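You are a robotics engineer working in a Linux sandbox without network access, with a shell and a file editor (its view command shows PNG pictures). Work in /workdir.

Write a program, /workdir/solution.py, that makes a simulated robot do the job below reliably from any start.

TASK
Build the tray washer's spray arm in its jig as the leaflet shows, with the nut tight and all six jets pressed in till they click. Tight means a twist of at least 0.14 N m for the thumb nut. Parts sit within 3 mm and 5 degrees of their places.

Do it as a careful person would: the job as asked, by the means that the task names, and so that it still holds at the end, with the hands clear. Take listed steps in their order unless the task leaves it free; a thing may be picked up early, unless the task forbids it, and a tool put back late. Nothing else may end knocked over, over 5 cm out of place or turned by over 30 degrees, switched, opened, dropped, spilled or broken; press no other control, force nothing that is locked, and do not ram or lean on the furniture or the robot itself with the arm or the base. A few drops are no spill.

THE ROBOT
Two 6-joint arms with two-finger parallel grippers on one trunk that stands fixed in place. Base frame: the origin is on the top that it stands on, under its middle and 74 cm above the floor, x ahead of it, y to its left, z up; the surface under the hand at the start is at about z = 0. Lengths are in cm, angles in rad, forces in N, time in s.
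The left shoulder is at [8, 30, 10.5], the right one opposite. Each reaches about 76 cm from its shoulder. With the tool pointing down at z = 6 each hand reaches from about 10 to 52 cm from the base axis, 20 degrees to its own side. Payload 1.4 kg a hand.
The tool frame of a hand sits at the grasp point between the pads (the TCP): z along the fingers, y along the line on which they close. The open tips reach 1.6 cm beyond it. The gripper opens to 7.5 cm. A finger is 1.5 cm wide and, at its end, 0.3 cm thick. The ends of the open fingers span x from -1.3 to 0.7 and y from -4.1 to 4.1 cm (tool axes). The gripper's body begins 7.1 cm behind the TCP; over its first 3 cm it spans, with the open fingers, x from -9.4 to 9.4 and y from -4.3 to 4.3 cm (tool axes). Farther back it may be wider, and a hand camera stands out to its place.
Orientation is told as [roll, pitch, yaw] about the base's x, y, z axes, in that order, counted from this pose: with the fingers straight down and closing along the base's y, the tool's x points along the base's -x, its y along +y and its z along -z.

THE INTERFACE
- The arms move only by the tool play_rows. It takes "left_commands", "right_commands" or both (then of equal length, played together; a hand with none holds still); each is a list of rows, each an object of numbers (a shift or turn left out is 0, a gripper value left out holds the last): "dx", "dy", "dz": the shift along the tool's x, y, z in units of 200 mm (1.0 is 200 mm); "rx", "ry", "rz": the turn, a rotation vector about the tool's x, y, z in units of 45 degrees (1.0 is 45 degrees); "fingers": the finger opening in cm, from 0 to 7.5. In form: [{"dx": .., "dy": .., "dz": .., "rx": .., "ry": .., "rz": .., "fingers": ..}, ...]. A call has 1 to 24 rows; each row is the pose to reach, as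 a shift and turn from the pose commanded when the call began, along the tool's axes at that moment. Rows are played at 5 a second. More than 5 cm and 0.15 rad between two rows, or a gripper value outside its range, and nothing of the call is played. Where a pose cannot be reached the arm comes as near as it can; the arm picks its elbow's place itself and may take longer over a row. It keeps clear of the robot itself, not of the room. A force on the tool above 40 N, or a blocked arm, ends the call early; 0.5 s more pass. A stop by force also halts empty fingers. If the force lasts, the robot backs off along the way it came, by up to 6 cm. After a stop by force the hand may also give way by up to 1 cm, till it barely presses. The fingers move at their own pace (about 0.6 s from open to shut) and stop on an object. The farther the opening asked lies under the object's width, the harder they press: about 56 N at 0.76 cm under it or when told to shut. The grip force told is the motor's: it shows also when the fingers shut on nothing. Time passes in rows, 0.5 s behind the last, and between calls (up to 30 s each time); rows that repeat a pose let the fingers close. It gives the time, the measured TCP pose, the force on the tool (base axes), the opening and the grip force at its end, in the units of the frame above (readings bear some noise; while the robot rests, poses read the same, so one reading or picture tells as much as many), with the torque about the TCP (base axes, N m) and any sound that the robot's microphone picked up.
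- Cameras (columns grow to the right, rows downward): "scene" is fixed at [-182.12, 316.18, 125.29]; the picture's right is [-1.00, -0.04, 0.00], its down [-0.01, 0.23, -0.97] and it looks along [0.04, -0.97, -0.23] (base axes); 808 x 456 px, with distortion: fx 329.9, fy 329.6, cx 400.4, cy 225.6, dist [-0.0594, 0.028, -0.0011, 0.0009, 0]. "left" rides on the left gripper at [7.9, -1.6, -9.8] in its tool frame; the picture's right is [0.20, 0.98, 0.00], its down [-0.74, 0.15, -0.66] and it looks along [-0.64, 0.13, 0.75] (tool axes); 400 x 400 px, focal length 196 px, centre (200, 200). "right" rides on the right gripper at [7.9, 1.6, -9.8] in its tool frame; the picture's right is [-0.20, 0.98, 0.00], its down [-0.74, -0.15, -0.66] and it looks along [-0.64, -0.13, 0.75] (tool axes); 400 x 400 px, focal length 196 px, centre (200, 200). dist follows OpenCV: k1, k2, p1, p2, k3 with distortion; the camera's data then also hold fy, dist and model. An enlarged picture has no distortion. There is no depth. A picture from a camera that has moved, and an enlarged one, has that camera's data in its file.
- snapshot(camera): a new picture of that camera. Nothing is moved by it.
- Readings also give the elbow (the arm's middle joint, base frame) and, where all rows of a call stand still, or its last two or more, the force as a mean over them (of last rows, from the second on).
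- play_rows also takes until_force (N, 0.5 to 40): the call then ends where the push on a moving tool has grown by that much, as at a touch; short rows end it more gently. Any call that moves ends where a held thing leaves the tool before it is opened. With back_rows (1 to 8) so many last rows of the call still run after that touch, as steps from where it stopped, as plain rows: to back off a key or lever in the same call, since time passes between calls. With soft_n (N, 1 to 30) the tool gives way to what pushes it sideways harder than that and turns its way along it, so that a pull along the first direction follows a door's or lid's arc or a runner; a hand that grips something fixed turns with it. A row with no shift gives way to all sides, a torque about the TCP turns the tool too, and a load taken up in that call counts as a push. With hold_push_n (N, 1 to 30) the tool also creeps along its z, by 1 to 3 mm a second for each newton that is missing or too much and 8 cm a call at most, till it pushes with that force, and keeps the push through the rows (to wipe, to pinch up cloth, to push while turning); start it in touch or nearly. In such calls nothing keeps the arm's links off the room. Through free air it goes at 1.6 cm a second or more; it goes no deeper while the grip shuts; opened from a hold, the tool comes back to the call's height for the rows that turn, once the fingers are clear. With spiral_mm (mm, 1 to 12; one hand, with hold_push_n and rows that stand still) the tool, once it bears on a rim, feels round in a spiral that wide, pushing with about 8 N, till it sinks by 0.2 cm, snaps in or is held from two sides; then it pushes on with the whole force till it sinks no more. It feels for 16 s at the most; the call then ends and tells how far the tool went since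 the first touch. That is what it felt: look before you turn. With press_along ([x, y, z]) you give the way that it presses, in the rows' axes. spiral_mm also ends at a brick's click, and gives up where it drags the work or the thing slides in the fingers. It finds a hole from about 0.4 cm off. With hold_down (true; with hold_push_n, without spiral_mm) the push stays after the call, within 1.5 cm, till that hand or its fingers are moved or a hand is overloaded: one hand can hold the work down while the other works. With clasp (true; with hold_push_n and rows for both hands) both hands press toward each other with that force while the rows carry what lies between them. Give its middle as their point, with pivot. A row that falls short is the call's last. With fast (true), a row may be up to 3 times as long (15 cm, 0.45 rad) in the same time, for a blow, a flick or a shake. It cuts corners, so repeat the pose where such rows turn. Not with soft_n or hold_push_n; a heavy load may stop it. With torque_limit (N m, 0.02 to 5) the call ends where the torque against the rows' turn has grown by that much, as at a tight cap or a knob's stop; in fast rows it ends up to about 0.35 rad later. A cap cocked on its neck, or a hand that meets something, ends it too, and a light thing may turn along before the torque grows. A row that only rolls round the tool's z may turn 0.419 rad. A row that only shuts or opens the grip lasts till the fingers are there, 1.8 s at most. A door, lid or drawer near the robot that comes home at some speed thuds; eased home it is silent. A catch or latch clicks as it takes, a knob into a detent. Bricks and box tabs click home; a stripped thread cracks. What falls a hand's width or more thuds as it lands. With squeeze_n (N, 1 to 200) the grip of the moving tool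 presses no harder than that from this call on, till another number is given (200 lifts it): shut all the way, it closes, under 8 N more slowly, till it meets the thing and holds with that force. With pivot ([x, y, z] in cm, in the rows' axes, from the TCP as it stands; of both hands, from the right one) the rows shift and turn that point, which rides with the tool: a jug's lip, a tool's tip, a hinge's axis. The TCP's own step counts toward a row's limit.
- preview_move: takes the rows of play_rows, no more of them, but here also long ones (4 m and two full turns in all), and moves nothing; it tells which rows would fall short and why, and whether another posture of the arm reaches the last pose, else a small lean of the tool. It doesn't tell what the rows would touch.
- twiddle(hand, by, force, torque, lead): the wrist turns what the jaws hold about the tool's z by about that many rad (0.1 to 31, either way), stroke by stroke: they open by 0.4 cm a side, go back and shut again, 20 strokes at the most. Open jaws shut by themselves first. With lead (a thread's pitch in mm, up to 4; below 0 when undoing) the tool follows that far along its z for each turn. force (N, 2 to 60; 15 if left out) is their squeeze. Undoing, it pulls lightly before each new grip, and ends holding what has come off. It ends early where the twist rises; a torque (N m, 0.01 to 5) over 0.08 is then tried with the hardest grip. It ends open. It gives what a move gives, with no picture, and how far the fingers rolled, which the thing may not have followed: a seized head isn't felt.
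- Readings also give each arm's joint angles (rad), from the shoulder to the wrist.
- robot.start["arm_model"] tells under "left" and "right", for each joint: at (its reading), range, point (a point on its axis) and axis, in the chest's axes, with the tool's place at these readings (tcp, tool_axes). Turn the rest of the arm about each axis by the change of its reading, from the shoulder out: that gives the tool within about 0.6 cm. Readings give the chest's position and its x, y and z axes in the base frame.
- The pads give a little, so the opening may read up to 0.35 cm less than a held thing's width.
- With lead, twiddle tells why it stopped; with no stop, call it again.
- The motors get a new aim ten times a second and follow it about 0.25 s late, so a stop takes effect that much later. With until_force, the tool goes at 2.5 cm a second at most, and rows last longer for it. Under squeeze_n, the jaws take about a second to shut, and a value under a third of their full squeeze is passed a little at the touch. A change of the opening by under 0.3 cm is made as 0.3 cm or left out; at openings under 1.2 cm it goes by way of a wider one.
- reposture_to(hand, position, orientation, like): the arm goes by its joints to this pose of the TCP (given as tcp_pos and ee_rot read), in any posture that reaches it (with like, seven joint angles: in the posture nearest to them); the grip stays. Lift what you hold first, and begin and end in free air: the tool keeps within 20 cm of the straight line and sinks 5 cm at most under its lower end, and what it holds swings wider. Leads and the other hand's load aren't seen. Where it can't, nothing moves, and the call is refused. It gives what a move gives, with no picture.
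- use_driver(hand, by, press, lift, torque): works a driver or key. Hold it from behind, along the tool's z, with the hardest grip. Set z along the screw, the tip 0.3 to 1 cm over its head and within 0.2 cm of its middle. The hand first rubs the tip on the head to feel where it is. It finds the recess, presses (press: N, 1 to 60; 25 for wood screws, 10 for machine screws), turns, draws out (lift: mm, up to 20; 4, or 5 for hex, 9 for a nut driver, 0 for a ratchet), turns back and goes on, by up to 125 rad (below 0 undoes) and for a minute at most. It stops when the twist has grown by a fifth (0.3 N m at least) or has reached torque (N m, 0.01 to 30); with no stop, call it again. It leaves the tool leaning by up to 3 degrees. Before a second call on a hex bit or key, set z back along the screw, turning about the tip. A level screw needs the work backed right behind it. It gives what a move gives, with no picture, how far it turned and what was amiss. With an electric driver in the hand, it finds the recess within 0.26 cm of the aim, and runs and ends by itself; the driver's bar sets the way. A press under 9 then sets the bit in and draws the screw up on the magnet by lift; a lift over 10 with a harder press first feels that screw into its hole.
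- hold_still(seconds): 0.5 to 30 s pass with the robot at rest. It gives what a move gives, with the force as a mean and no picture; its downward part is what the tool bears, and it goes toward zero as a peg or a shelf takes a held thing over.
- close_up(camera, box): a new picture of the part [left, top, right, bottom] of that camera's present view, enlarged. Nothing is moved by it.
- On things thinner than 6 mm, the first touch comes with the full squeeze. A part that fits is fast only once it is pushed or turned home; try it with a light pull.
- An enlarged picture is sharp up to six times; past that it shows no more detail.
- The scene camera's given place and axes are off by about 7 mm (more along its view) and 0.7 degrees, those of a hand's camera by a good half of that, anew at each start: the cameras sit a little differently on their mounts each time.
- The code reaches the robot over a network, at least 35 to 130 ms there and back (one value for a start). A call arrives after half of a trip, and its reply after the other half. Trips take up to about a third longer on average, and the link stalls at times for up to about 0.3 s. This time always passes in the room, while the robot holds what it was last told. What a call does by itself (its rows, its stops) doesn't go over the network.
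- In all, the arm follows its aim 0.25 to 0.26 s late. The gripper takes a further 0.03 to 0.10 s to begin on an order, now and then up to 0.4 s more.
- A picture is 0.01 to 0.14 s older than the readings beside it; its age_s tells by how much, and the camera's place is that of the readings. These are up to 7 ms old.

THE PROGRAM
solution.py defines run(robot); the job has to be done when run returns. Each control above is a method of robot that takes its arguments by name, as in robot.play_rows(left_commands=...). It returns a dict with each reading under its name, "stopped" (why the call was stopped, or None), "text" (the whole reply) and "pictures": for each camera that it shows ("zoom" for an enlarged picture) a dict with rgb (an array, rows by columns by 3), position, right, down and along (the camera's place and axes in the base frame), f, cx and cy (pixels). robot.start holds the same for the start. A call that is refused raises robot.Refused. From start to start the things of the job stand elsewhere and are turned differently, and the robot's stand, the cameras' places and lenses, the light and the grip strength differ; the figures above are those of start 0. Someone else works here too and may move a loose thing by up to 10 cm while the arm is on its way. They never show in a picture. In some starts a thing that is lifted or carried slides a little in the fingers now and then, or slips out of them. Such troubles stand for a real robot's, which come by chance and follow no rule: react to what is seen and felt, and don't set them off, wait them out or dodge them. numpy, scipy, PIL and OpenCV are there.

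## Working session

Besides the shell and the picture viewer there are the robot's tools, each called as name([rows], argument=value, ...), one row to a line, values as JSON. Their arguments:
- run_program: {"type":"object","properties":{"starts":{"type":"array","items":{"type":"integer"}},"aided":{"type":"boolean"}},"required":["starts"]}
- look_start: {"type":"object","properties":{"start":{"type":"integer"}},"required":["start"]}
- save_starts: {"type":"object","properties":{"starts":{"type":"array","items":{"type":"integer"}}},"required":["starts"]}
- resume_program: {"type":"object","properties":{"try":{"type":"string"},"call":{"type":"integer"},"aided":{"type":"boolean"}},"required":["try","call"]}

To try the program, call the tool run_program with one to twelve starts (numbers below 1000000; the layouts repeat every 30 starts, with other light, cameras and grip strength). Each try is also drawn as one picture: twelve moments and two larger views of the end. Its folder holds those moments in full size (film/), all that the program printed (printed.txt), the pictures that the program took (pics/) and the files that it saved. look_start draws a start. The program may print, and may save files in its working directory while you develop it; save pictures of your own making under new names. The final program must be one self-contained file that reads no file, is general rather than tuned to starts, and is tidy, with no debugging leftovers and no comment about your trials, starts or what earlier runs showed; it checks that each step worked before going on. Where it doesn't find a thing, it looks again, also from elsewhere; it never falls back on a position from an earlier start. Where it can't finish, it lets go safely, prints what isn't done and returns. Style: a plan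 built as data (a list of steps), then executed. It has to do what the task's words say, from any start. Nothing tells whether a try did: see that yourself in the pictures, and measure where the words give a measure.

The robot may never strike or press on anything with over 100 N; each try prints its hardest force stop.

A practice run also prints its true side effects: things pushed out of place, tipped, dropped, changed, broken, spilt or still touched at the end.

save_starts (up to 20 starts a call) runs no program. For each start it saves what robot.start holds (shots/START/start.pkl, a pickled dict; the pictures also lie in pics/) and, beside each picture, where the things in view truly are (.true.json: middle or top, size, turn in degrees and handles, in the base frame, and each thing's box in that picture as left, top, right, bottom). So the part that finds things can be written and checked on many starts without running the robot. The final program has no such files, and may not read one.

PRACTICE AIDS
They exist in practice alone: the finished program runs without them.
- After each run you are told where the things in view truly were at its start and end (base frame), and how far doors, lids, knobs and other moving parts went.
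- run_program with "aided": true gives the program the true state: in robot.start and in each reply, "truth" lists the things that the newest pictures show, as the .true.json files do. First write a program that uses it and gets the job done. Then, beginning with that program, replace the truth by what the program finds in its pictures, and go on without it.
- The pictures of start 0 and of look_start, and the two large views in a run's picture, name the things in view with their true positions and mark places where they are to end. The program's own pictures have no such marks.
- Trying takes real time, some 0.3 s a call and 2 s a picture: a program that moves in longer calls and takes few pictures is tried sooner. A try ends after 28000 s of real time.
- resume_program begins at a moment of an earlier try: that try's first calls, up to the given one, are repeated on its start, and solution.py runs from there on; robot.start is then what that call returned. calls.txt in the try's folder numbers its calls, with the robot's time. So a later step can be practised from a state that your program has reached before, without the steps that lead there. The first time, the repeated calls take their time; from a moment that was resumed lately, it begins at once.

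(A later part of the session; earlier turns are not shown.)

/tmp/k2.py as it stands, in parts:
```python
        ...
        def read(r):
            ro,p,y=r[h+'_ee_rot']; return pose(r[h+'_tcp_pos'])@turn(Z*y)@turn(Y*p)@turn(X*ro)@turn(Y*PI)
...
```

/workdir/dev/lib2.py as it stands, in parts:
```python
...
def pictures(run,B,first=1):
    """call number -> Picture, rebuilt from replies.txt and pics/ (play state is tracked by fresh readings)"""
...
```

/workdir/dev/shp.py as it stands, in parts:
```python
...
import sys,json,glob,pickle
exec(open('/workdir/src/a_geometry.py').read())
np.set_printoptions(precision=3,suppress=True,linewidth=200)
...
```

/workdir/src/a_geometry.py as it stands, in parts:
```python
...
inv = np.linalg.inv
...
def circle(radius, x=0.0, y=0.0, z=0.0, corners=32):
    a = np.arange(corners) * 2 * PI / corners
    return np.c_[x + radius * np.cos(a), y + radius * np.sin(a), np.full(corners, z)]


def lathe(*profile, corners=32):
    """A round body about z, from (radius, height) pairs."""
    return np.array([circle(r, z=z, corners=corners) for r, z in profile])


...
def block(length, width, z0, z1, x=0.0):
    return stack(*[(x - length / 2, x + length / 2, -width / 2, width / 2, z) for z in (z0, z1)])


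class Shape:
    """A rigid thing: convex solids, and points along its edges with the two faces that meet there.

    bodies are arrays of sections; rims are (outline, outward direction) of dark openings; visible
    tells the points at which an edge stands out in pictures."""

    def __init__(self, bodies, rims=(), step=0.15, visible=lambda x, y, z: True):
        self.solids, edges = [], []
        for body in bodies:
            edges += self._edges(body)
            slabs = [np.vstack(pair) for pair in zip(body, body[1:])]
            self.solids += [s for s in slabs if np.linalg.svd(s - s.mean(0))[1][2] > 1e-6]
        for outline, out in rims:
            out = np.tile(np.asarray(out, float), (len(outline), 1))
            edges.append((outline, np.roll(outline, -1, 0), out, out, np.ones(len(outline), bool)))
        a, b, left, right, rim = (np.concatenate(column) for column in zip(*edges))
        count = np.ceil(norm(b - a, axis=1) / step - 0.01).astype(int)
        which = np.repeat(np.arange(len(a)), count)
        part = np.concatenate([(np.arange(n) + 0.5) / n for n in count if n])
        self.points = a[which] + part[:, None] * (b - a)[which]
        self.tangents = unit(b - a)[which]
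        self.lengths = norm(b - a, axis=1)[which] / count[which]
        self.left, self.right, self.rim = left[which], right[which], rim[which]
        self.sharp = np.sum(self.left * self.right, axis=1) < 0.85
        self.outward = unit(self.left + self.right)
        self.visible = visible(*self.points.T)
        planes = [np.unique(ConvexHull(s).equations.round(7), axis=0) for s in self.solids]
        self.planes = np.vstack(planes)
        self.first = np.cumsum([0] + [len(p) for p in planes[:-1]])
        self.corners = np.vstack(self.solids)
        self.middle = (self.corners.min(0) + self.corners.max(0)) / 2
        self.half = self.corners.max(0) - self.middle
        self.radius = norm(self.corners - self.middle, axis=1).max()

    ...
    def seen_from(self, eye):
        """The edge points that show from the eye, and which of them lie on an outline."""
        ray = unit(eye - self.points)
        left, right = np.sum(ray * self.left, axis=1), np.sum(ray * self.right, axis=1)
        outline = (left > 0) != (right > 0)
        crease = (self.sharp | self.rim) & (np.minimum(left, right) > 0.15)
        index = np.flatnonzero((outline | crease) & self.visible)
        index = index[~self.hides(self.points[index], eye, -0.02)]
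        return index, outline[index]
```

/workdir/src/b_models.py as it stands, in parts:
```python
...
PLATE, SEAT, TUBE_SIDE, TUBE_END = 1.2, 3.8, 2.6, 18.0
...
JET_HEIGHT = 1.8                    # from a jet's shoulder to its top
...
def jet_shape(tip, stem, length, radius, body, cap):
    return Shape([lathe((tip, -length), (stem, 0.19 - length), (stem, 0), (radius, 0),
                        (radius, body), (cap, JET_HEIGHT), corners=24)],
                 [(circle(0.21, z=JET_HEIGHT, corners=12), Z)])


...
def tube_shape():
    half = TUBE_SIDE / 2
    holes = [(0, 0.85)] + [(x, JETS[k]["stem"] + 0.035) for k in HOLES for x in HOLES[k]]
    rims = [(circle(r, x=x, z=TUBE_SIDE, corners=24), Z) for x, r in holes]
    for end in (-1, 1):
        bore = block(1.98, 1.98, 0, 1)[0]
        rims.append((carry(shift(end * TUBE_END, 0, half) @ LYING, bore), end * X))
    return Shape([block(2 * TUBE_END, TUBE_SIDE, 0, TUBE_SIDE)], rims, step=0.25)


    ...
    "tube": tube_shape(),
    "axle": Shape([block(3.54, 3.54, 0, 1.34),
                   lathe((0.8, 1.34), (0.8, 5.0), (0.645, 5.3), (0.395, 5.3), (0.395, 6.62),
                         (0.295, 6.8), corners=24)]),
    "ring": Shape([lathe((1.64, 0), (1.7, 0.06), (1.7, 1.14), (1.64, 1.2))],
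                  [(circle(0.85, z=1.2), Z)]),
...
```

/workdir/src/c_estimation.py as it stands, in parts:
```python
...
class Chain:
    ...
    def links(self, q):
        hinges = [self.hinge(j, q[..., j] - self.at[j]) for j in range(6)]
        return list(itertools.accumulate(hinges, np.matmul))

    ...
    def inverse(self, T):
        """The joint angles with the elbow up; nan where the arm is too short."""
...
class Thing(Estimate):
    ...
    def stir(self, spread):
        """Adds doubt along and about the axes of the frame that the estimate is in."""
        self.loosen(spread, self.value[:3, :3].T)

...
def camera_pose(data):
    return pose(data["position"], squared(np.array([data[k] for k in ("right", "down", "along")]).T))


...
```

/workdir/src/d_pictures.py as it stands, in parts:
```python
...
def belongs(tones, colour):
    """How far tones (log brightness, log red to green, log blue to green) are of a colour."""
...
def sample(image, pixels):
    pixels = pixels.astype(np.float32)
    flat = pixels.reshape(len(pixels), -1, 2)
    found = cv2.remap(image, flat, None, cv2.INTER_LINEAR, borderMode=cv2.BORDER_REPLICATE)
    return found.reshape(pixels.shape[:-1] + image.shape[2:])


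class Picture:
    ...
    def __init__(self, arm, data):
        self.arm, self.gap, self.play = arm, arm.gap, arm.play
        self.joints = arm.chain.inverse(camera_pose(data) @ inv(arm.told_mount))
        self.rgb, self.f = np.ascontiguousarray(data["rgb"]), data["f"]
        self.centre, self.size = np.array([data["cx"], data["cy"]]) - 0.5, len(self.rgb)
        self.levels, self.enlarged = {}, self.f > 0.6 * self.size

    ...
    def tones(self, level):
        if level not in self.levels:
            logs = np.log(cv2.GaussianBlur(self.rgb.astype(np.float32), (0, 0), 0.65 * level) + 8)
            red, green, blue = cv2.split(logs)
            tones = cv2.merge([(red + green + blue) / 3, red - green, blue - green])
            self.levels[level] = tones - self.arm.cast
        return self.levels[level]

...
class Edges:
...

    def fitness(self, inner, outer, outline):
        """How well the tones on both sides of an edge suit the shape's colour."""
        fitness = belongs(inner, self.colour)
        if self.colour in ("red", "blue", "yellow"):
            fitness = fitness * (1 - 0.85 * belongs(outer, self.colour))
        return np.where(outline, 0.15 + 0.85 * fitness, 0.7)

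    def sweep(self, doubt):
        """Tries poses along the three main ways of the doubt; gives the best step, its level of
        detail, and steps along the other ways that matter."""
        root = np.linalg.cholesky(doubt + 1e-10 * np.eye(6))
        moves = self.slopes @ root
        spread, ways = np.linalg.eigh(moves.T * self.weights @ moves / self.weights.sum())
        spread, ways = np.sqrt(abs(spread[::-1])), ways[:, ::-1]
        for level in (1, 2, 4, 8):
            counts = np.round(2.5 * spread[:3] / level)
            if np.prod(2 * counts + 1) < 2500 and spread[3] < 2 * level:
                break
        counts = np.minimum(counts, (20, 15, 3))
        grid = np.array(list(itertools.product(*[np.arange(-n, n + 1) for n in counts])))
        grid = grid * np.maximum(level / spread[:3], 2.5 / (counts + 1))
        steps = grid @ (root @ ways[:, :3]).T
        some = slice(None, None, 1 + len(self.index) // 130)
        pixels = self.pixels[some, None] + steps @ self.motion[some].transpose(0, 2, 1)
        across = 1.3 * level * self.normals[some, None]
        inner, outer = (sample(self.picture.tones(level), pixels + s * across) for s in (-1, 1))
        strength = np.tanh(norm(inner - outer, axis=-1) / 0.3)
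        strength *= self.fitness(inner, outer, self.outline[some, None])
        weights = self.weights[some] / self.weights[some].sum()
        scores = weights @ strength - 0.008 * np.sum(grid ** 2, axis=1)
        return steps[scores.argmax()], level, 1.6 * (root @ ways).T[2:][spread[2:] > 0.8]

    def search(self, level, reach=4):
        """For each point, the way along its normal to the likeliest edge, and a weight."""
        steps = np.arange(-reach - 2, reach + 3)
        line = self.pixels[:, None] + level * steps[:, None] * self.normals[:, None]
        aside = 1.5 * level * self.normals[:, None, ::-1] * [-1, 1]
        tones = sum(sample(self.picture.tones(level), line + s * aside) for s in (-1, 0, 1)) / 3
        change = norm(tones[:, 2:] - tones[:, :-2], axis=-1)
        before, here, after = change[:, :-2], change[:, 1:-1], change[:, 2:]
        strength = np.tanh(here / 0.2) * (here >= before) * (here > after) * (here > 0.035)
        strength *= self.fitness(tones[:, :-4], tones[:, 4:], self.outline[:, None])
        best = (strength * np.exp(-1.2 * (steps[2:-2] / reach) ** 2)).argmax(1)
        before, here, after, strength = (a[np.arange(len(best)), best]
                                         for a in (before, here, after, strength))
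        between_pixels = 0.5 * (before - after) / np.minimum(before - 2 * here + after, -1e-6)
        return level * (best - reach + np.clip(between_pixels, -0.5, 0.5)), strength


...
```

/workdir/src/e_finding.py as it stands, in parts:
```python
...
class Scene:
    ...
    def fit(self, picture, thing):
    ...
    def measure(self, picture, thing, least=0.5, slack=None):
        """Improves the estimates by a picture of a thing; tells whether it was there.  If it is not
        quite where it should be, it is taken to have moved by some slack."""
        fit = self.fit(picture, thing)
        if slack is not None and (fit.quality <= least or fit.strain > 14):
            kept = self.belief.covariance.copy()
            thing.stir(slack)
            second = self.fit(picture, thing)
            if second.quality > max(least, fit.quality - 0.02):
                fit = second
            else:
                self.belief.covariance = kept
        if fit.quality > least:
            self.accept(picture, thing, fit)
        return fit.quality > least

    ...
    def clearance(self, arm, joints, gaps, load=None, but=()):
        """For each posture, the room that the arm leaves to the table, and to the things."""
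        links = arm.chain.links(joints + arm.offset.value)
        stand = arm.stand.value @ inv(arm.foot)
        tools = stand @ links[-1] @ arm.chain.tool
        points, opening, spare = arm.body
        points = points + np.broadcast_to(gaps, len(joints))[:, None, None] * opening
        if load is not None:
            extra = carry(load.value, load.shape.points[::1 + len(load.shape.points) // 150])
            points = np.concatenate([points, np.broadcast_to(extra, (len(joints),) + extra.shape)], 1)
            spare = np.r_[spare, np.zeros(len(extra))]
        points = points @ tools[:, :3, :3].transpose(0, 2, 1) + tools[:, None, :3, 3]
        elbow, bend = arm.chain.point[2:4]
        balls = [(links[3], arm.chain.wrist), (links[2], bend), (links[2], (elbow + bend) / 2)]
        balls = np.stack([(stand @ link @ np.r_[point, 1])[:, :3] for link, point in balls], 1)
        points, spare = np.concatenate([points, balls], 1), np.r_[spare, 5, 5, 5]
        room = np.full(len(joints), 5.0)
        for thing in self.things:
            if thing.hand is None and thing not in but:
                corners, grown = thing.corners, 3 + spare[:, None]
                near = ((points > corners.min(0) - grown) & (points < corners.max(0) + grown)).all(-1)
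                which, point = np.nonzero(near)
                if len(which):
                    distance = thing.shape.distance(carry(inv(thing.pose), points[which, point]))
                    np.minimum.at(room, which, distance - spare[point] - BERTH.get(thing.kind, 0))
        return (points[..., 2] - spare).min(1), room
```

```bash
cd /workdir && cat src/h_handling.py src/i_job.py
```

```text
# ------------------------------------------------------------------------------------------------
# Handling the parts
# ------------------------------------------------------------------------------------------------

FULL_GRIP = 200                     # lifts the limit on the squeeze
PUSHES = (33, 36, 38)               # the hardest push of each try at a firm fit
FLEX = 0.04                         # how far the readings run ahead of the pads, per newton
TWIST = 0.33                        # the nut's 0.14 N m, the wrist's friction, and a reserve


class Hands(Body):
    """What the robot can do with a single part."""

    def look(self, arm, thing):
        """Measures a thing in an enlarged picture; tells whether it is where it was expected."""
        picture = self.snap(arm) if thing.kind == "tube" else self.zoom(arm, thing.corners)
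        return self.scene.measure(picture, thing, slack=SLID if thing.hand else NUDGED)

    def inspect(self, thing):
        """Takes a close look at how a loose thing lies."""
        scene = self.scene
        arm, tool = self.planner.viewpoint(thing)
        if arm is None:
            scene.things.remove(thing)
            raise Trouble(f"no hand can look at the {thing.kind}")
        self.travel(arm, tool, 6.0)
        scene.review([self.snap(arm)])
        if thing not in scene.things:
            raise Trouble(f"the {thing.kind} has been moved")
        if not (self.look(arm, thing) if thing.kind == "tube"
                else scene.identify(self.zoom(arm, thing.corners, 1.8), thing)):
            scene.things.remove(thing)
            raise Trouble(f"the {thing.kind} is not where it seemed to be")
        thing.inspected = True

    def pick(self, arm, thing, grasp):
        """Takes a thing from where it lies and lifts it."""
        def over(height):
            return shift(z=height) @ thing.pose @ grasp.tool

        thing.inspected = False
        thing.tried.append((arm, grasp.tool))
        self.travel(arm, over(LIFT), self.planner.opening(arm, thing, grasp))
        arm.way_out = over(LIFT)
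        for height, within in ((1.6, 0.15), (0, 0.08)):
            if not self.look(arm, thing):
                raise Trouble(f"the {thing.kind} does not lie as expected")
            if height:
                self.glide(arm, over(LIFT), 0.3)
            if self.glide(arm, over(height), within, rounds=4, until_force=20):
                raise Trouble("the fingers have met something")
        self.look(arm, thing)
        self.glide(arm, over(0), 0.1, rounds=2)
        say("# at grasp", six(inv(over(0)) @ arm.pose))
        self.grip(arm, thing, grasp)
        self.withdraw(arm, LIFT * Z)
        self.check_hold(arm, thing)

    def grip(self, arm, thing, grasp):
        """Shuts the fingers, which centres the thing between them."""
        thing.pass_to(arm)
        thing.grasp = grasp
        self.set_fingers(arm, 0)
        say("# grip", thing.kind, arm.gap, grasp.width, six(thing.value @ grasp.held))
        if not self.holds(arm, thing):
            thing.pass_to(None)
            raise Trouble(f"the fingers have missed the {thing.kind}")
        thing.stir((0.04, 0.6, 0.04, 0.08, 0.03, 0.4))
        self.scene.belief.absorb(lambda: six(thing.value @ grasp.held)[1::2] / (0.03, 0.015, 0.015),
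                                 [thing])

    @staticmethod
    def holds(arm, thing):
        return abs(arm.gap + 0.12 - thing.grasp.width) < 0.35

    def check_hold(self, arm, thing):
        """Makes sure that a thing is still in the fingers, and finds out how."""
        thing.stir(0.06 * SLID)
        if not (self.holds(arm, thing) and self.look(arm, thing)):
            raise Trouble(f"the {thing.kind} has slipped in the fingers")

    def withdraw(self, arm, way):
        self.glide(arm, pose(way) @ arm.pose, 0.5, rounds=2)
        arm.way_out = None

    def let_go(self, arm, thing):
        """Opens the fingers a little."""
        self.ease(arm)
        thing.pass_to(None)
        self.set_fingers(arm, max(thing.grasp.width, arm.gap) + 0.8)

    def touch(self, arm, tool, direction, end, steered):
        """Moves in short steps along a line of poses, tool(way left), till the way left is down to
        an end or the tool bears on something.  Beyond steered it lets itself be led aside.  Gives
        the way left."""
        def left():
            return (tool(0) - arm.pose)[:3, 3] @ direction

        arm.aim, friction, lag = arm.joints, 1.0, 0.0
        while left() > end + 0.03 and lag < 2.4:
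            before = left()
            step = min(before - end + 0.08, 0.3 if before > steered - 0.6 else 0.6)
            target = tool(before - step)
            if before < steered:
                target[:3, 3] = arm.pose[:3, 3] + step * direction
            stopped = self.step_to(arm, target)
            moved, push = before - left(), -arm.force @ direction
            lag = max(lag + step - moved, 0)
            say("#  touch left %.2f lag %.2f" % (left(), lag), six(inv(tool(left())) @ arm.pose),
                arm.force)
            if stopped or (moved < step / 2 and push > friction + 4):
                break
            if moved > step / 2:
                friction = np.clip(push, 1, 4)
        return left()

    def feel_round(self, arm, direction):
        """Lets the tool seek the hole whose rim it bears on."""
        self.play(arm, [arm.joints], rest=2, hold_push_n=9, spiral_mm=4,
                  press_along=(arm.pose[:3, :3].T @ direction).tolist())

    def push(self, arm, tool, direction, hardest):
        """Pushes on along a line of poses, harder and harder, till the part snaps in or has slid
        to its end.  Gives the way left."""
        def left():
            return (tool(0) - arm.pose)[:3, 3] @ direction

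        aside = pose((arm.pose - tool(left()))[:3, 3])
        force, sliding = max(-arm.force @ direction, 4), np.inf
        while force < hardest and "snap" not in self.heard:
            before = left()
            if before < -0.4 - FLEX * force or (before < 0 and force > sliding + 7):
                break
            posture = arm.joints_for(aside @ tool(before - 0.15))
            stopped = self.bear(arm, posture + arm.chain.lead(posture, force * direction))
            say("#  push %.0f left %.2f" % (force, left()), six(inv(aside @ tool(left())) @ arm.pose),
                arm.force, self.heard)
            if stopped:
                break
            if before - left() > 0.25:
                sliding = force
            else:
                force += 2
        way = -np.inf if "snap" in self.heard else left()
        self.ease(arm)
        return way

    def lay_down(self, arm, thing, place):
        """Lays a held thing on the table."""
        def tool(height):
            return shift(z=height) @ place @ thing.grasp.held

        lower = max(-carry(tool(0) @ thing.value, thing.shape.corners)[:, 2].min(), 0)
        self.travel(arm, tool(LIFT + lower))
        arm.way_out = arm.pose
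        self.glide(arm, tool(0.7 + lower), 0.2, rounds=2)
        self.touch(arm, tool, -Z, -0.4, 0.3)
        self.let_go(arm, thing)
        self.withdraw(arm, LIFT * Z)
        thing.put(place, (0.4, 0.4, 0.03, 0.01, 0.01, 0.1))
        thing.inspected, thing.tried = self.look(arm, thing), []

    def sight(self, arm, thing, seat):
        """Measures a part and its seat in one picture; tells whether both were there."""
        reach = 6.2 if thing.kind in JETS else 2.2
        spots = [seat.pose(0, before)[:3, 3] + seat.base.pose[:3, :3] @ side
                 for before in (0, seat.mouth) for side in (reach * X, -reach * X, 2.2 * Y, -2.2 * Y)]
        picture = self.zoom(arm, np.vstack(spots + [thing.pose[:3, 3]]), 0.3)
        found = [self.scene.measure(picture, other) for other in seat.things]
        return self.scene.measure(picture, thing, slack=SLID if thing.hand else None) and any(found)

    def line_up(self, arm, thing, seat, tool):
        """Brings a held part in line with its seat, just short of it."""
        for before in (0.9, 0.6, 0.4, 0.3, 0.3, 0.3):
            if not self.sight(arm, thing, seat) and before < 0.5:
                raise Trouble(f"the {thing.kind} and its seat do not show")
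            miss = norm(np.cross((tool(0) - arm.pose)[:3, 3], seat.direction))
            say("# miss", miss)
            if before < 0.35 and miss < 0.07:
                break
            self.glide(arm, tool(seat.clear + before), 0.05, rounds=2)
        mark("aimed")

    def enter(self, arm, thing, seat, tool):
        """Starts a part that is in line into its seat, as far as a light push takes it."""
        direction, end = seat.direction, seat.stop - 0.4
        entered = min(seat.stop + 0.25, seat.mouth - 0.3)
        first = self.touch(arm, tool, direction, end, seat.mouth - 0.1)
        if first < entered:
            return
        self.feel_round(arm, direction)
        left = (tool(0) - arm.pose)[:3, 3] @ direction
        say("# felt", first, left, six(inv(tool(left)) @ arm.pose), arm.force)
        if seat.firm and (left < entered + 0.15 or first - left > 0.4 or "snap" in self.heard):
            return
        self.ease(arm)
        if seat.firm or self.touch(arm, tool, direction, end, np.inf) > entered:
            raise Trouble(f"the {thing.kind} does not go in")

    def insert(self, arm, thing, seat, angle):
        """Brings a held part home into its seat, lets it go and checks how it sits."""
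        def tool(before):
            return seat.pose(angle, before) @ inv(thing.value)

        self.travel(arm, tool(seat.clear + 1.3))
        arm.way_out = arm.pose
        self.check_hold(arm, thing)
        seat.pivot.stir(SHAKEN)
        self.scene.review([self.snap(arm)])
        self.line_up(arm, thing, seat, tool)
        self.heard = ""
        self.enter(arm, thing, seat, tool)
        for hardest in PUSHES if seat.firm else [None]:
            if seat.firm and self.push(arm, tool, seat.direction, hardest) > seat.mouth - 0.45:
                raise Trouble(f"the {thing.kind} is stuck before its seat")
            self.let_go(arm, thing)
            self.withdraw(arm, 2.5 * Z)
            seat.pivot.stir(SHAKEN)
            left = self.way_left(arm, thing, seat, angle, 0 if seat.firm else seat.stop)
            if "snap" in self.heard if thing.kind in JETS else left < seat.limit:
                thing.seat = seat
                return
            if not seat.firm or left > seat.mouth or hardest == PUSHES[-1]:
                break
            arm.way_out = arm.pose
            self.glide(arm, thing.pose @ thing.grasp.held, 0.1, until_force=20)
            self.grip(arm, thing, thing.grasp)
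            arm.aim = arm.joints
        if left < seat.limit:
            thing.seat = seat
            return print(f"A {thing.kind} is pressed in all the way, but no click was heard.")
        thing.stir(ROUGHLY)
        raise Trouble(f"the {thing.kind} does not sit as it should")

    def way_left(self, arm, thing, seat, angle, guess):
        """Measures how far before its end a part is in its seat; inf if it does not show there."""
        for retry in (False, True):
            if retry:
                self.glide(arm, shift(z=1.5) @ arm.pose, 0.5, rounds=1)
            self.scene.belief.recast(thing, lambda: seat.pose(angle, guess), seat.things)
            thing.loosen(np.r_[np.where(seat.way, 0.2 + retry, 0.05), 0.01, 0.01,
                               0.03 / thing.shape.radius])
            if self.sight(arm, thing, seat):
                say("# seated", six(inv(seat.pose(angle)) @ thing.pose))
                return (seat.pose(angle) - thing.pose)[:3, 3] @ seat.direction
        return np.inf

    def screw(self, nut):
        """Turns the nut down its thread, stroke by stroke, till it is tight."""
        seat, hold = nut.seat, grasps("nut")[0].held
        arm, turns = self.planner.stroke(nut, hold)
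        left = (seat.pose(0) - nut.pose)[:3, 3] @ seat.direction

        def tool(angle, above=0.0):
            return seat.pose(angle, max(left, 0) + above) @ hold

        def sweep(angles, **options):
            return self.play(arm, arm.joints_for(np.array([tool(a) for a in angles])), **options)

        self.travel(arm, tool(turns[0], 2.5), 4.4)
        arm.way_out = arm.pose
        for _ in range(int(70 / (turns[0] - turns[-1]))):
            left = self.way_left(arm, nut, seat, 0, left)
            if left > 1.2:
                raise Trouble("the nut is not on its thread")
            self.glide(arm, tool(turns[0]), 0.1, rounds=3)
            self.set_fingers(arm, 0, squeeze_n=36)
            if left > 0.35:
                self.step_to(arm, shift(z=-0.45) @ arm.pose)
            stopped = sweep(turns[1:], torque_limit=0.2)
            angle = turns[np.argmin([norm(tool(a) - arm.pose) for a in turns])]
            say("# stroke", left, stopped, angle - turns[0], arm.torque, arm.force)
            tight = bool(stopped) and self.twist(arm, seat, angle - turns[-1])
            self.set_fingers(arm, 4.4, squeeze_n=FULL_GRIP)
            if tight:
                self.withdraw(arm, 2.5 * Z)
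                return self.way_left(arm, nut, seat, 0, 0) < 0.25
            sweep(turns[turns >= angle][::-1])
            self.glide(arm, tool(turns[0]), 0.15, rounds=2)
        raise Trouble("the nut does not get tight")

    def twist(self, arm, seat, most):
        """Turns the nut on in small steps; tells whether it takes the twist for tight."""
        self.set_fingers(arm, 0, squeeze_n=FULL_GRIP)
        axis = seat.pose(0)
        for _ in range(min(int(most / 0.04) + 3, 16)):
            say("#  twist", arm.torque)
            if arm.torque[2] > TWIST:
                return True
            self.step_to(arm, axis @ turn(-Z * 0.04) @ inv(axis) @ arm.pose)
        return False


# ------------------------------------------------------------------------------------------------
# The job
# ------------------------------------------------------------------------------------------------

def gap_between(a, b):
    return b.shape.distance(carry(inv(b.pose) @ a.pose, a.shape.points[::3])).min()


class Fitter(Hands):
    """The steps of the job.  Each makes one attempt and tells whether the step is done."""

    def __init__(self, robot):
        super().__init__(robot)
        self.target, self.fumbles = None, 0

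    def find_things(self):
        def known():
            return all(map(self.scene.one, PATTERNS)) and not self.scene.missing()

        if self.scene.table is None:
            self.first_survey()
        else:
            self.survey(known)
        return known() or (self.surveys > 0 and all(map(self.scene.one, ("jig", "tube"))))

    def clear_jig(self):
        """Lays aside the parts that lie where the arm is to be built, or against other parts."""
        scene = self.scene
        if self.free_hands():
            return False
        back = inv(scene.one("jig").pose)
        for thing in sorted(scene.loose(), key=lambda thing: -thing.middle[2]):
            on_site = SITE.distance(carry(back, thing.corners)).min() < 0
            leaning = thing.kind in JETS and any(
                gap_between(thing, other) < (0.3 if thing.inspected else 1.0)
                for other in scene.loose() if other.kind not in JETS)
            if (on_site and thing.kind not in ("axle", "tube") or leaning) and thing.setbacks < 4:
                self.target = thing
                if thing.inspected:
                    self.take(thing, ())
                else:
                    self.inspect(thing)
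                return False
        return True

    def fit(self, kind):
        """Puts one part of a kind into its seat."""
        if self.free_hands(but=kind if self.fumbles < 2 else None):
            return False
        parts = [thing for thing in self.scene.every(kind) if thing.seat is None]
        if not parts:
            self.search(kind)
            return False
        thing = self.target = min(parts, key=lambda part: (
            not part.hand, part.setbacks, part is not self.target, not part.inspected))
        seats = seats_for(self.scene, kind)
        if not thing.hand and not thing.inspected:
            self.inspect(thing)
        if thing.kind != kind or not (thing.hand or self.take(thing, seats)):
            return False
        cost, seat, angle = self.planner.best_seat(thing.hand, thing, seats)
        if np.isinf(cost):
            self.fumbles = 2
            raise Trouble(f"the {kind} cannot be fitted as it is held")
        self.insert(thing.hand, thing, seat, angle)
        return True

    def tighten(self, kind):
        if not self.screw(self.scene.one(kind)):
            raise Trouble(f"the {kind} jams above its seat")
        return True

    def rest(self):
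        self.free_hands()
        for arm in self.arms:
            self.park(arm)
        return True

    def take(self, thing, seats):
        """Picks a thing up.  Tells whether it is held for one of the seats; else it has been laid
        where it can be taken better."""
        move = self.planner.plan(thing, seats)
        if move.arm is None:
            raise Trouble(f"no hand can take the {thing.kind}")
        self.fumbles = 0
        self.pick(move.arm, thing, move.grasp)
        if move.spot is not None:
            self.lay_down(move.arm, thing, move.spot)
        return move.spot is None

    def free_hands(self, but=None):
        """Lays down what the hands hold; tells whether there was anything."""
        held = [thing for thing in self.scene.things if thing.hand and thing.kind != but]
        for thing in held:
            ways = [(0, thing.hand, thing.grasp)]
            move = self.planner.detour(thing, ways, self.planner.homeward(thing, ()))
            if move.arm is None:
                raise Trouble(f"there is no place for the {thing.kind}")
            self.lay_down(thing.hand, thing, move.spot)
        return bool(held)

    def search(self, kind):
        """Looks for a part: first round the place where one was lost, then all over the table."""
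        def found():
            return any(thing.kind == kind for thing in self.scene.loose())

        lost, self.target = self.target, None
        if lost and lost not in self.scene.things:
            arm, tool = self.planner.viewpoint(lost, (15, 19))
            if arm:
                self.travel(arm, tool, 7.5)
                self.scene.review([self.snap(arm)])
        if not found():
            self.survey(found)

    def recover(self):
        """Takes the hands clear after a failed attempt, and notes what they have lost."""
        self.fumbles += 1
        if self.target:
            self.target.setbacks += 1
        for arm in self.arms:
            thing = self.load(arm)
            if arm.way_out is not None and thing:
                self.ease(arm)
            if thing and arm.gap < 0.4:
                thing.pass_to(None)
                thing.put(resting(thing.kind, *thing.middle[:2], 0), ROUGHLY)
                self.scene.things.remove(thing)
            elif not thing and arm.grip > 5:
                self.set_fingers(arm, arm.gap + 1.0, squeeze_n=FULL_GRIP)
            if arm.way_out is not None:
                way_out, arm.way_out = arm.way_out, None
                self.glide(arm, way_out, 0.5, rounds=3)


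Step = collections.namedtuple("Step", "words action arguments attempts")

PLAN = [
    Step("find the jig and the parts", Fitter.find_things, (), 4),
    Step("clear the jig", Fitter.clear_jig, (), 40),
    Step("set the axle into the jig's pocket", Fitter.fit, ("axle",), 16),
    Step("put the bearing ring over the axle", Fitter.fit, ("ring",), 16),
    Step("lay the spray tube over the axle", Fitter.fit, ("tube",), 16),
    Step("put the thumb nut on", Fitter.fit, ("nut",), 16),
    Step("tighten the thumb nut", Fitter.tighten, ("nut",), 4),
    *[Step("push an end stopper in", Fitter.fit, ("stopper",), 16)] * COUNTS["stopper"],
    *[Step("press a blue jet in", Fitter.fit, ("blue jet",), 16)] * COUNTS["blue jet"],
    *[Step("press a red jet in", Fitter.fit, ("red jet",), 16)] * COUNTS["red jet"],
    Step("take the hands clear", Fitter.rest, (), 3),
]


def carry_out(fitter, step):
    """Makes attempts at a step; gives None when it is done, else the last trouble."""
    trouble, shaken = "it took too many attempts", False
    for _ in range(step.attempts):
        try:
            if shaken:
                shaken = False
                fitter.recover()
            if step.action(fitter, *step.arguments):
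                return None
        except (Trouble, fitter.robot.Refused, np.linalg.LinAlgError, cv2.error) as error:
            say("# TROUBLE", step.words, repr(error))
            trouble, shaken = str(error), True
    return trouble


def run(robot):
    execute(Fitter(robot), PLAN)


def execute(fitter, plan):
    for number, step in enumerate(plan):
        mark(number, step)
        trouble = carry_out(fitter, step)
        if trouble:
            print(f"Stopped, as {trouble}. Not done:", "; ".join(left.words for left in plan[number:]))
            carry_out(fitter, Step("back off", lambda fitter: fitter.recover() or True, (), 2))
            carry_out(fitter, PLAN[-1])
            return
    print("The spray arm is built.")
```

```bash
cd /workdir && cat dev/hooks.py dev/build.py dev/lib2.py dev/lg.sh dev/rp.sh; sed -n 1,80p dev/lib.py; cat dev/jets.py
```

```text
import os,pickle,time,sys,traceback
np.set_printoptions(precision=2,suppress=True,linewidth=220)
_D=dict(calls=0,clock=0.0,fits=0,t0=time.time())
def say(*a):
    with open('log.txt','a') as f: print('%d'%_D['calls'],*[('%.2f'%x if isinstance(x,float) else x) for x in a],file=f)
_call=Body.call
def _logged(self,control,**kw):
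    _D['calls']+=1
    r=_call(self,control,**kw); _D['clock']=r.get('clock',_D['clock'])
    if r.get('stopped') or 'heard' in r['text']: say('REPLY',r.get('stopped'),[l for l in r['text'].split('\n') if l.startswith('heard')])
    if r.get('truth'):
        _D['truth']=r['truth']
        with open('truth.txt','a') as f: print(_D['calls'],[[v for k,v in t.items() if k!='size'] for t in r['truth']],file=f)
    for h in ('left','right'):
        if h+'_commands' in kw:
            with open('moves.pkl','ab') as f: pickle.dump((_D['calls'],h,kw[h+'_commands'][-1],{k:r.get(k) for k in [h+'_'+x for x in ('tcp_pos','ee_rot','force','ft_torque','joint angles')]+['stopped']},len(kw)),f)
    with open('replies.txt','a') as f: print(_D['calls'],control,{k:(len(v) if 'commands' in k else v) for k,v in kw.items()},r['text'].replace('\n',' | '),file=f)
    return r
Body.call=_logged
def _draw(p,items):
    im=(255*(p.rgb/255.)**.75).astype(np.uint8)
    for S,T,bl,col in items:
        for u in Edges(p,S,None,T,bl).pixels: cv2.circle(im,tuple(np.round(u).astype(int)),1 if p.f>300 else 0,col,-1)
    return im
_fit=Scene.fit
def _shown(self,picture,thing):
    f=_fit(self,picture,thing)
    if _D.get('live'):
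        T=self.relation(picture,thing)[0](); d=six(inv(T)@f.pose)
        say('   fit',thing.kind,'q %.2f ev %.0f/%.0f strain %.1f'%(f.quality,f.evidence,f.expected,getattr(f,'strain',-1)),np.r_[thing.pose[:3,:3]@d[:3],np.degrees(thing.pose[:3,:3]@d[3:])])
        os.makedirs('fits',exist_ok=True)
        if not hasattr(picture,'items'): picture.items=[]; picture.no=_D['calls']
        picture.items.append((thing.shape,f.pose,self.blockers(picture,thing.shape,T,[thing]),(0,255,0) if f.quality>.5 else (255,0,255)))
        cv2.imwrite('fits/%04d.jpg'%picture.no,_draw(picture,picture.items)[:,:,::-1])
    return f
Scene.fit=_shown
class _P(pickle.Pickler):
    def persistent_id(s,o):
        if isinstance(o,Shape): return next((k for k in SHAPES if SHAPES[k] is o),None)
        if o is _D['robot']: return 'robot'
        if isinstance(o,type) and o.__name__ in globals() and globals()[o.__name__] is o and o.__module__.startswith('<'): return 'class:'+o.__name__
class _U(pickle.Unpickler):
    def persistent_load(s,k): return _D.get('robot') if k=='robot' else globals()[k[6:]] if k.startswith('class:') else SHAPES[k]
def mark(name,step=None):
    if step: name='STEP %d %s'%(len(PLAN)-_D.get('plan',len(PLAN))+name,step.words)
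    say('MARK',name,'clock %.0f real %.0f'%(_D['clock'],time.time()-_D['t0']),'cpu %.0f'%time.process_time())
    os.makedirs('state',exist_ok=True); B=_D['body']
    for a in B.arms: a.view.levels={}; a.view.__dict__.pop('items',None)
    with open('state/%d.pkl'%_D['calls'],'wb') as f: _P(f).dump(B)
def restore(robot,run,call):
    _D.update(robot=robot,calls=call,live=True)
    B=_D['body']=_U(open('/workdir/runs/%s/state/%d.pkl'%(run,call),'rb')).load(); return B
_init=Body.__init__
def _keep(self,robot):
    _D.update(robot=robot,body=self); _init(self,robot)
Body.__init__=_keep
_survey=Body.first_survey
def _survey2(self):
    _D['live']=False; _survey(self); _D['live']=True
Body.first_survey=_survey2
def resume(robot,run,call,step):
    B=restore(robot,run,call); _D['plan']=len(PLAN)-step; execute(B,PLAN[step:])
"""build.py [extra.py]: concatenates src into solution.py with dev hooks; build.py final: the tidy file."""
import glob,sys,re
src=''.join(open(f).read() for f in sorted(glob.glob('/workdir/src/[a-y]_*.py')))
if sys.argv[1:]==['final']:
    import ast
    lines=src.split('\n'); drop=set()
    for n in ast.walk(ast.parse(src)):
        if isinstance(n,ast.Expr) and isinstance(n.value,ast.Call) and getattr(n.value.func,'id','')in('say','mark'):
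            drop|=set(range(n.lineno-1,n.end_lineno))
    src='\n'.join(l for i,l in enumerate(lines) if i not in drop)
else:
    src+='\n\n'+open('/workdir/dev/hooks.py').read()
    for f in sys.argv[1:]: src+='\n\n'+open(f).read()
compile(src,'solution.py','exec')
open('/workdir/solution.py','w').write(src); print(len(src.split('\n')),'lines')
exec(open('/workdir/dev/lib.py').read())
_s=say
exec(compile(open('/workdir/dev/hooks.py').read(),'hooks','exec'))
say=_s; Scene.fit=_fit; _D['robot']=None
_U.find_class=lambda s,m,n: globals()[n] if m.startswith('<') or m=='__main__' else pickle.Unpickler.find_class(s,m,n)
def state(run,call): return _U(open('/workdir/runs/%s/state/%d.pkl'%(run,call),'rb')).load()
import re
def pictures(run,B,first=1):
    """call number -> Picture, rebuilt from replies.txt and pics/ (play state is tracked by fresh readings)"""
    d='/workdir/runs/%s/'%run; A={a.name:a for a in B.arms}; out={}
    files=sorted((f for f in glob.glob(d+'pics/*.png') if not os.path.basename(f).startswith('000')),key=lambda f:int(os.path.basename(f).split('_')[0]))
    play={h:0. for h in A}; j0={}; gap={}
    for l in open(d+'replies.txt'):
        n,c=l.split()[:2]
        if 'left_tcp_pos' in l:
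            for h in A:
                q=eval(re.search(h+r'_joint angles: (\[.*?\])',l).group(1))[0]; play[h]=np.clip(play[h]-q+j0.get(h,q),-Arm.PLAY,Arm.PLAY); j0[h]=q
                gap[h]=float(re.search(h+r'_finger_gap: (\S+)',l).group(1))
        if c in('snapshot','close_up'):
            h=re.search(r"'camera': '(\w+)'",l).group(1); f=files.pop(0); J=json.load(open(f[:-3]+'json'))
            J['rgb']=cv2.imread(f)[:,:,::-1]; p=Picture(A[h],J); p.play=play[h]; p.gap=gap[h]; out[int(n)]=p
    return out
#!/bin/bash
# lg.sh RUN FROM [TO] [grep-out pattern]
awk -v a=$2 -v b=${3:-99999} '$1>=a && $1<=b' /workdir/runs/$1/log.txt | grep -v -E "${4:-^$}" | sed -E 's/ +/ /g; s/\[ /[/g; s/ \]/]/g; s/-0\. /0 /g; s/0\. /0 /g; s/ # / /' | cut -c1-150
#!/bin/bash
# rp.sh RUN FROM TO ARM
awk -v a=$2 -v b=$3 '$1>=a && $1<=b' /workdir/runs/$1/replies.txt | python3 -c "
import sys,re
for l in sys.stdin:
    p=l.strip().split(' | '); other='right' if '$4'=='left' else 'left'
    print(' '.join(x.replace('$4_','').replace('finger_','') for x in p if not x.startswith((other+'_','chest','$4_joint','$4_elbow','$4 joints','$4_mean'))).replace(', ',',').replace('_commands','').replace('play_rows ','')[:${5:-260}])"
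import pickle,time,glob,sys,os,json
for f in sorted(glob.glob('/workdir/src/[a-y]_*.py')): exec(compile(open(f).read(),f,'exec'))
say=print if os.environ.get("V") else lambda *a:0
np.set_printoptions(precision=2,suppress=True,linewidth=200)
def draw(p,items,sc=1,gamma=.75):
    im=cv2.resize((255*(p.rgb/255.)**gamma).astype(np.uint8),None,fx=sc,fy=sc,interpolation=cv2.INTER_CUBIC)
    for S,T,bl in items:
        e=Edges(p,S,None,T,bl)
        for u in e.pixels: cv2.circle(im,tuple(np.round((u+0.5)*sc-0.5).astype(int)),0 if sc==1 else 1,(0,255,0),-1)
    return im
def save(ims,cols=1,f='/tmp/m.png',size=None):
    ims=[cv2.resize(i,(size,size*i.shape[0]//i.shape[1]),interpolation=cv2.INTER_AREA) if size else i for i in ims]
    while len(ims)%cols: ims.append(0*ims[0])
    cv2.imwrite(f,np.vstack([np.hstack(ims[i:i+cols]) for i in range(0,len(ims),cols)])[:,:,::-1])
def load(run):
    log=pickle.load(open(run+'/log.pkl','rb')); st=log[0][2]; B=Scene(st); A={a.name:a for a in B.arms}
    P=[Picture(A[h],st['pictures'][h]) for h in A]; Zs=[]; truth={}
    for n,kw,r in log:
        if 'left_tcp_pos' in r:
            for a in A.values(): a.note(r)
        for t in r.get('truth',[]): truth[(t['name'],tuple(t['centre']))]=t
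        if n in('snapshot','close_up'): (P if n=='snapshot' else Zs).append(Picture(A[kw['camera']],list(r['pictures'].values())[0]))
    return B,A,P,Zs,list(truth.values())

NAMES={'spray tube':'tube','end stopper':'stopper','thumb nut':'nut','jet holder':'holder','bearing ring':'ring'}
def compare(S,truth):
    out=[]; used=set()
    for t in truth:
        k=NAMES.get(t['name'],t['name']); k='axle' if 'axle' in k else k; c=S.every(k)
        if not c: out.append('MISSING %s %s'%(k,t['centre'])); continue
        b=min(c,key=lambda x:norm(x.middle-t['centre'])); d=b.middle-t['centre']
        if norm(d)>4: out.append('MISSING %s %s'%(k,t['centre'])); continue
        used.add(b); ax=b.pose[:3,2] if 'jet' in k else -b.pose[:3,0] if k=='stopper' else b.pose[:3,1] if k=='leaflet' else b.pose[:3,0]
        per={'tube':180,'holder':180,'leaflet':180,'axle':90}.get(k,360); e=(np.degrees(np.arctan2(ax[1],ax[0]))-t['yaw']+per/2)%per-per/2
        out.append('%s %.1f,%.1f,%.1f%s'%(k[:4],*d,'' if k in('ring','nut') else '/%.0f'%e))
    out+=['EXTRA %s %s'%(x.kind,x.middle) for x in S.things if x not in used and x.kind not in('jig','pole','foot')]
    return '; '.join(out)
import sys,re,numpy as np
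np.set_printoptions(precision=2,suppress=True,linewidth=200)
for run in sys.argv[1:]:
    d='/workdir/runs/%s/'%run
    T={int(l.split()[0]):eval(l[l.index('['):]) for l in open(d+'truth.txt')}
    L=[l.rstrip() for l in open(d+'log.txt')]; step=''
    last=[t for t in T[max(T)]]
    seated=[t for n in sorted(T)[::-1] for t in T[n] if 'jet' in t[0] and 6.2<t[1][2]<7.0 and t[3]<3]
    for i,l in enumerate(L):
        if 'MARK STEP' in l: step=l
        if 'MARK aimed' in l and 'jet' in step:
            out=[]; n0=int(l.split()[0])
            held=max((t for t in T[n0] if 'jet' in t[0] and 'holder' not in t[0]),key=lambda t:t[1][2])
            fin=min(seated,key=lambda t:np.hypot(*np.subtract(t[1],held[1])[:2])); fin=np.array(fin[1])
            def tr(n):
                c=[t for t in T.get(n,[]) if 'jet' in t[0] and np.hypot(*(t[1]-fin)[:2])<2.5]
                return '%s t%d'%(np.subtract(c[0][1],fin),c[0][3]) if c else '?'
            out.append('%s %s aimed %s'%(run[-7:],held[0][:3],tr(n0))); lt=None
            for m in L[i+1:]:
                n=int(m.split()[0])
                if 'touch left' in m: lt=(n,m.split()[4],re.findall(r'\[.*?\]',m)[-1])
                if lt and 'touch' not in m and 'REPLY' not in m: out.append('touch %s %s F%s'%(lt[1],tr(lt[0]),re.sub(' +',' ',lt[2]))); lt=None
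                if 'felt' in m: out.append('felt %s %s'%(m.split()[4],tr(n)))
                if 'push' in m and 'snap' in m: out.append('snap@'+m.split()[3])
                if 'seated' in m or 'TROUBLE' in m or 'MARK' in m: out.append(m[:60] if 'TROUBLE' in m else ''); break
            print(n0,' | '.join(out))
```

```bash
cd /workdir && cp -r src src_v1 && python - <<'EOF'
import re
def sub(f,a,b,n=1):
    s=open('src/'+f).read(); assert s.count(a)>=1,(f,a); open('src/'+f,'w').write(s.replace(a,b) if n==0 else s.replace(a,b,n))
# shapes
sub('a_geometry.py','''    tells the points at which an edge stands out in pictures."""

    def __init__(self, bodies, rims=(), step=0.15, visible=lambda x, y, z: True):
        self.solids, edges = [], []''','''    tells the points at which an edge stands out in pictures.  A crease shows where the cosine
    between its faces is under blunt; on a shiny thing it shows at any slant."""

    def __init__(self, bodies, rims=(), step=0.15, visible=lambda x, y, z: True, blunt=0.85,
                 shiny=False):
        self.solids, self.slant, edges = [], 0.0 if shiny else 0.15, []''')
sub('a_geometry.py','axis=1) < 0.85','axis=1) < blunt')
sub('a_geometry.py','np.minimum(left, right) > 0.15','np.minimum(left, right) > self.slant')
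sub('b_models.py','[(circle(0.21, z=JET_HEIGHT, corners=12), Z)])','[(circle(0.21, z=JET_HEIGHT, corners=12), Z)], blunt=0.75)')
sub('b_models.py','''    return Shape([block(2 * TUBE_END, TUBE_SIDE, 0, TUBE_SIDE)], rims, step=0.25)
''','''    return Shape([block(2 * TUBE_END, TUBE_SIDE, 0, TUBE_SIDE)], rims, step=0.25,
                 visible=lambda x, y, z: z > 0.2, shiny=True)


def axle_shape(lowest):
    shaft = lathe((0.8, 1.34), (0.8, 5.0), (0.645, 5.3), (0.395, 5.3), (0.395, 6.62), (0.295, 6.8),
                  corners=24)
    return Shape([block(3.54, 3.54, 0, 1.34), shaft], visible=lambda x, y, z: z > lowest, shiny=True)
''')
sub('b_models.py','''    "axle": Shape([block(3.54, 3.54, 0, 1.34),
                   lathe((0.8, 1.34), (0.8, 5.0), (0.645, 5.3), (0.395, 5.3), (0.395, 6.62),
                         (0.295, 6.8), corners=24)]),
''','''    "axle": axle_shape(0.2),
    "fitted axle": axle_shape(1.4),
''')
sub('d_pictures.py','''        self.arm, self.gap, self.play = arm, arm.gap, arm.play
        self.joints = arm.chain.inverse(camera_pose(data) @ inv(arm.told_mount))
''','''        self.arm, self.joints, self.gap, self.play = arm, arm.joints, arm.gap, arm.play
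''')
sub('d_pictures.py','''    def fitness(self, inner, outer, outline):
        """How well the tones on both sides of an edge suit the shape's colour."""
        fitness = belongs(inner, self.colour)
        if self.colour in ("red", "blue", "yellow"):
            fitness = fitness * (1 - 0.85 * belongs(outer, self.colour))
        return np.where(outline, 0.15 + 0.85 * fitness, 0.7)
''','''    def fitness(self, level, pixels, inner, outer, some=slice(None)):
        """How well the tones on both sides of some pixels suit the shape's colour."""
        fitness = belongs(inner, self.colour)
        if self.colour in ("red", "blue", "yellow"):
            inward = (-0.2 * self.scale[:, None] * self.normals)[some, None]
            deeper = belongs(sample(self.picture.tones(level), pixels + inward), self.colour)
            fitness = np.maximum(fitness, deeper) * (1 - 0.85 * belongs(outer, self.colour))
        return np.where(self.outline[some, None], 0.15 + 0.85 * fitness, 0.7)
''')
sub('d_pictures.py','self.fitness(inner, outer, self.outline[some, None])','self.fitness(level, pixels, inner, outer, some)')
sub('d_pictures.py','self.fitness(tones[:, :-4], tones[:, 4:], self.outline[:, None])','self.fitness(level, line[:, 2:-2], tones[:, :-4], tones[:, 4:])')
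sub('e_finding.py','arm.chain.links(joints + arm.offset.value)','arm.chain.links(joints + arm.offset.value + arm.drift.value)')
sub('e_finding.py','''        if slack is not None and (fit.quality <= least or fit.strain > 14):
            kept = self.belief.covariance.copy()
            thing.stir(slack)
            second = self.fit(picture, thing)
            if second.quality > max(least, fit.quality - 0.02):''','''        strained = fit.quality <= least or fit.strain > 14
        if slack is not None and (strained or fit.quality < 0.92):
            kept = self.belief.covariance.copy()
            thing.stir(slack)
            second = self.fit(picture, thing)
            if second.quality > max(least, fit.quality + (-0.02 if strained else 0.07)):''')
EOF
grep -E "^[0-9]+ (snapshot|close_up)" runs/031_start5/replies.txt | sed -n '30,31p' | cut -c1-600
```

```text
64 close_up {'camera': 'left', 'box': [160, 135, 232, 207]} 5.55 times; it has an f, cx and cy of its own
69 close_up {'camera': 'left', 'box': [159, 148, 232, 221]} 5.48 times; it has an f, cx and cy of its own
```

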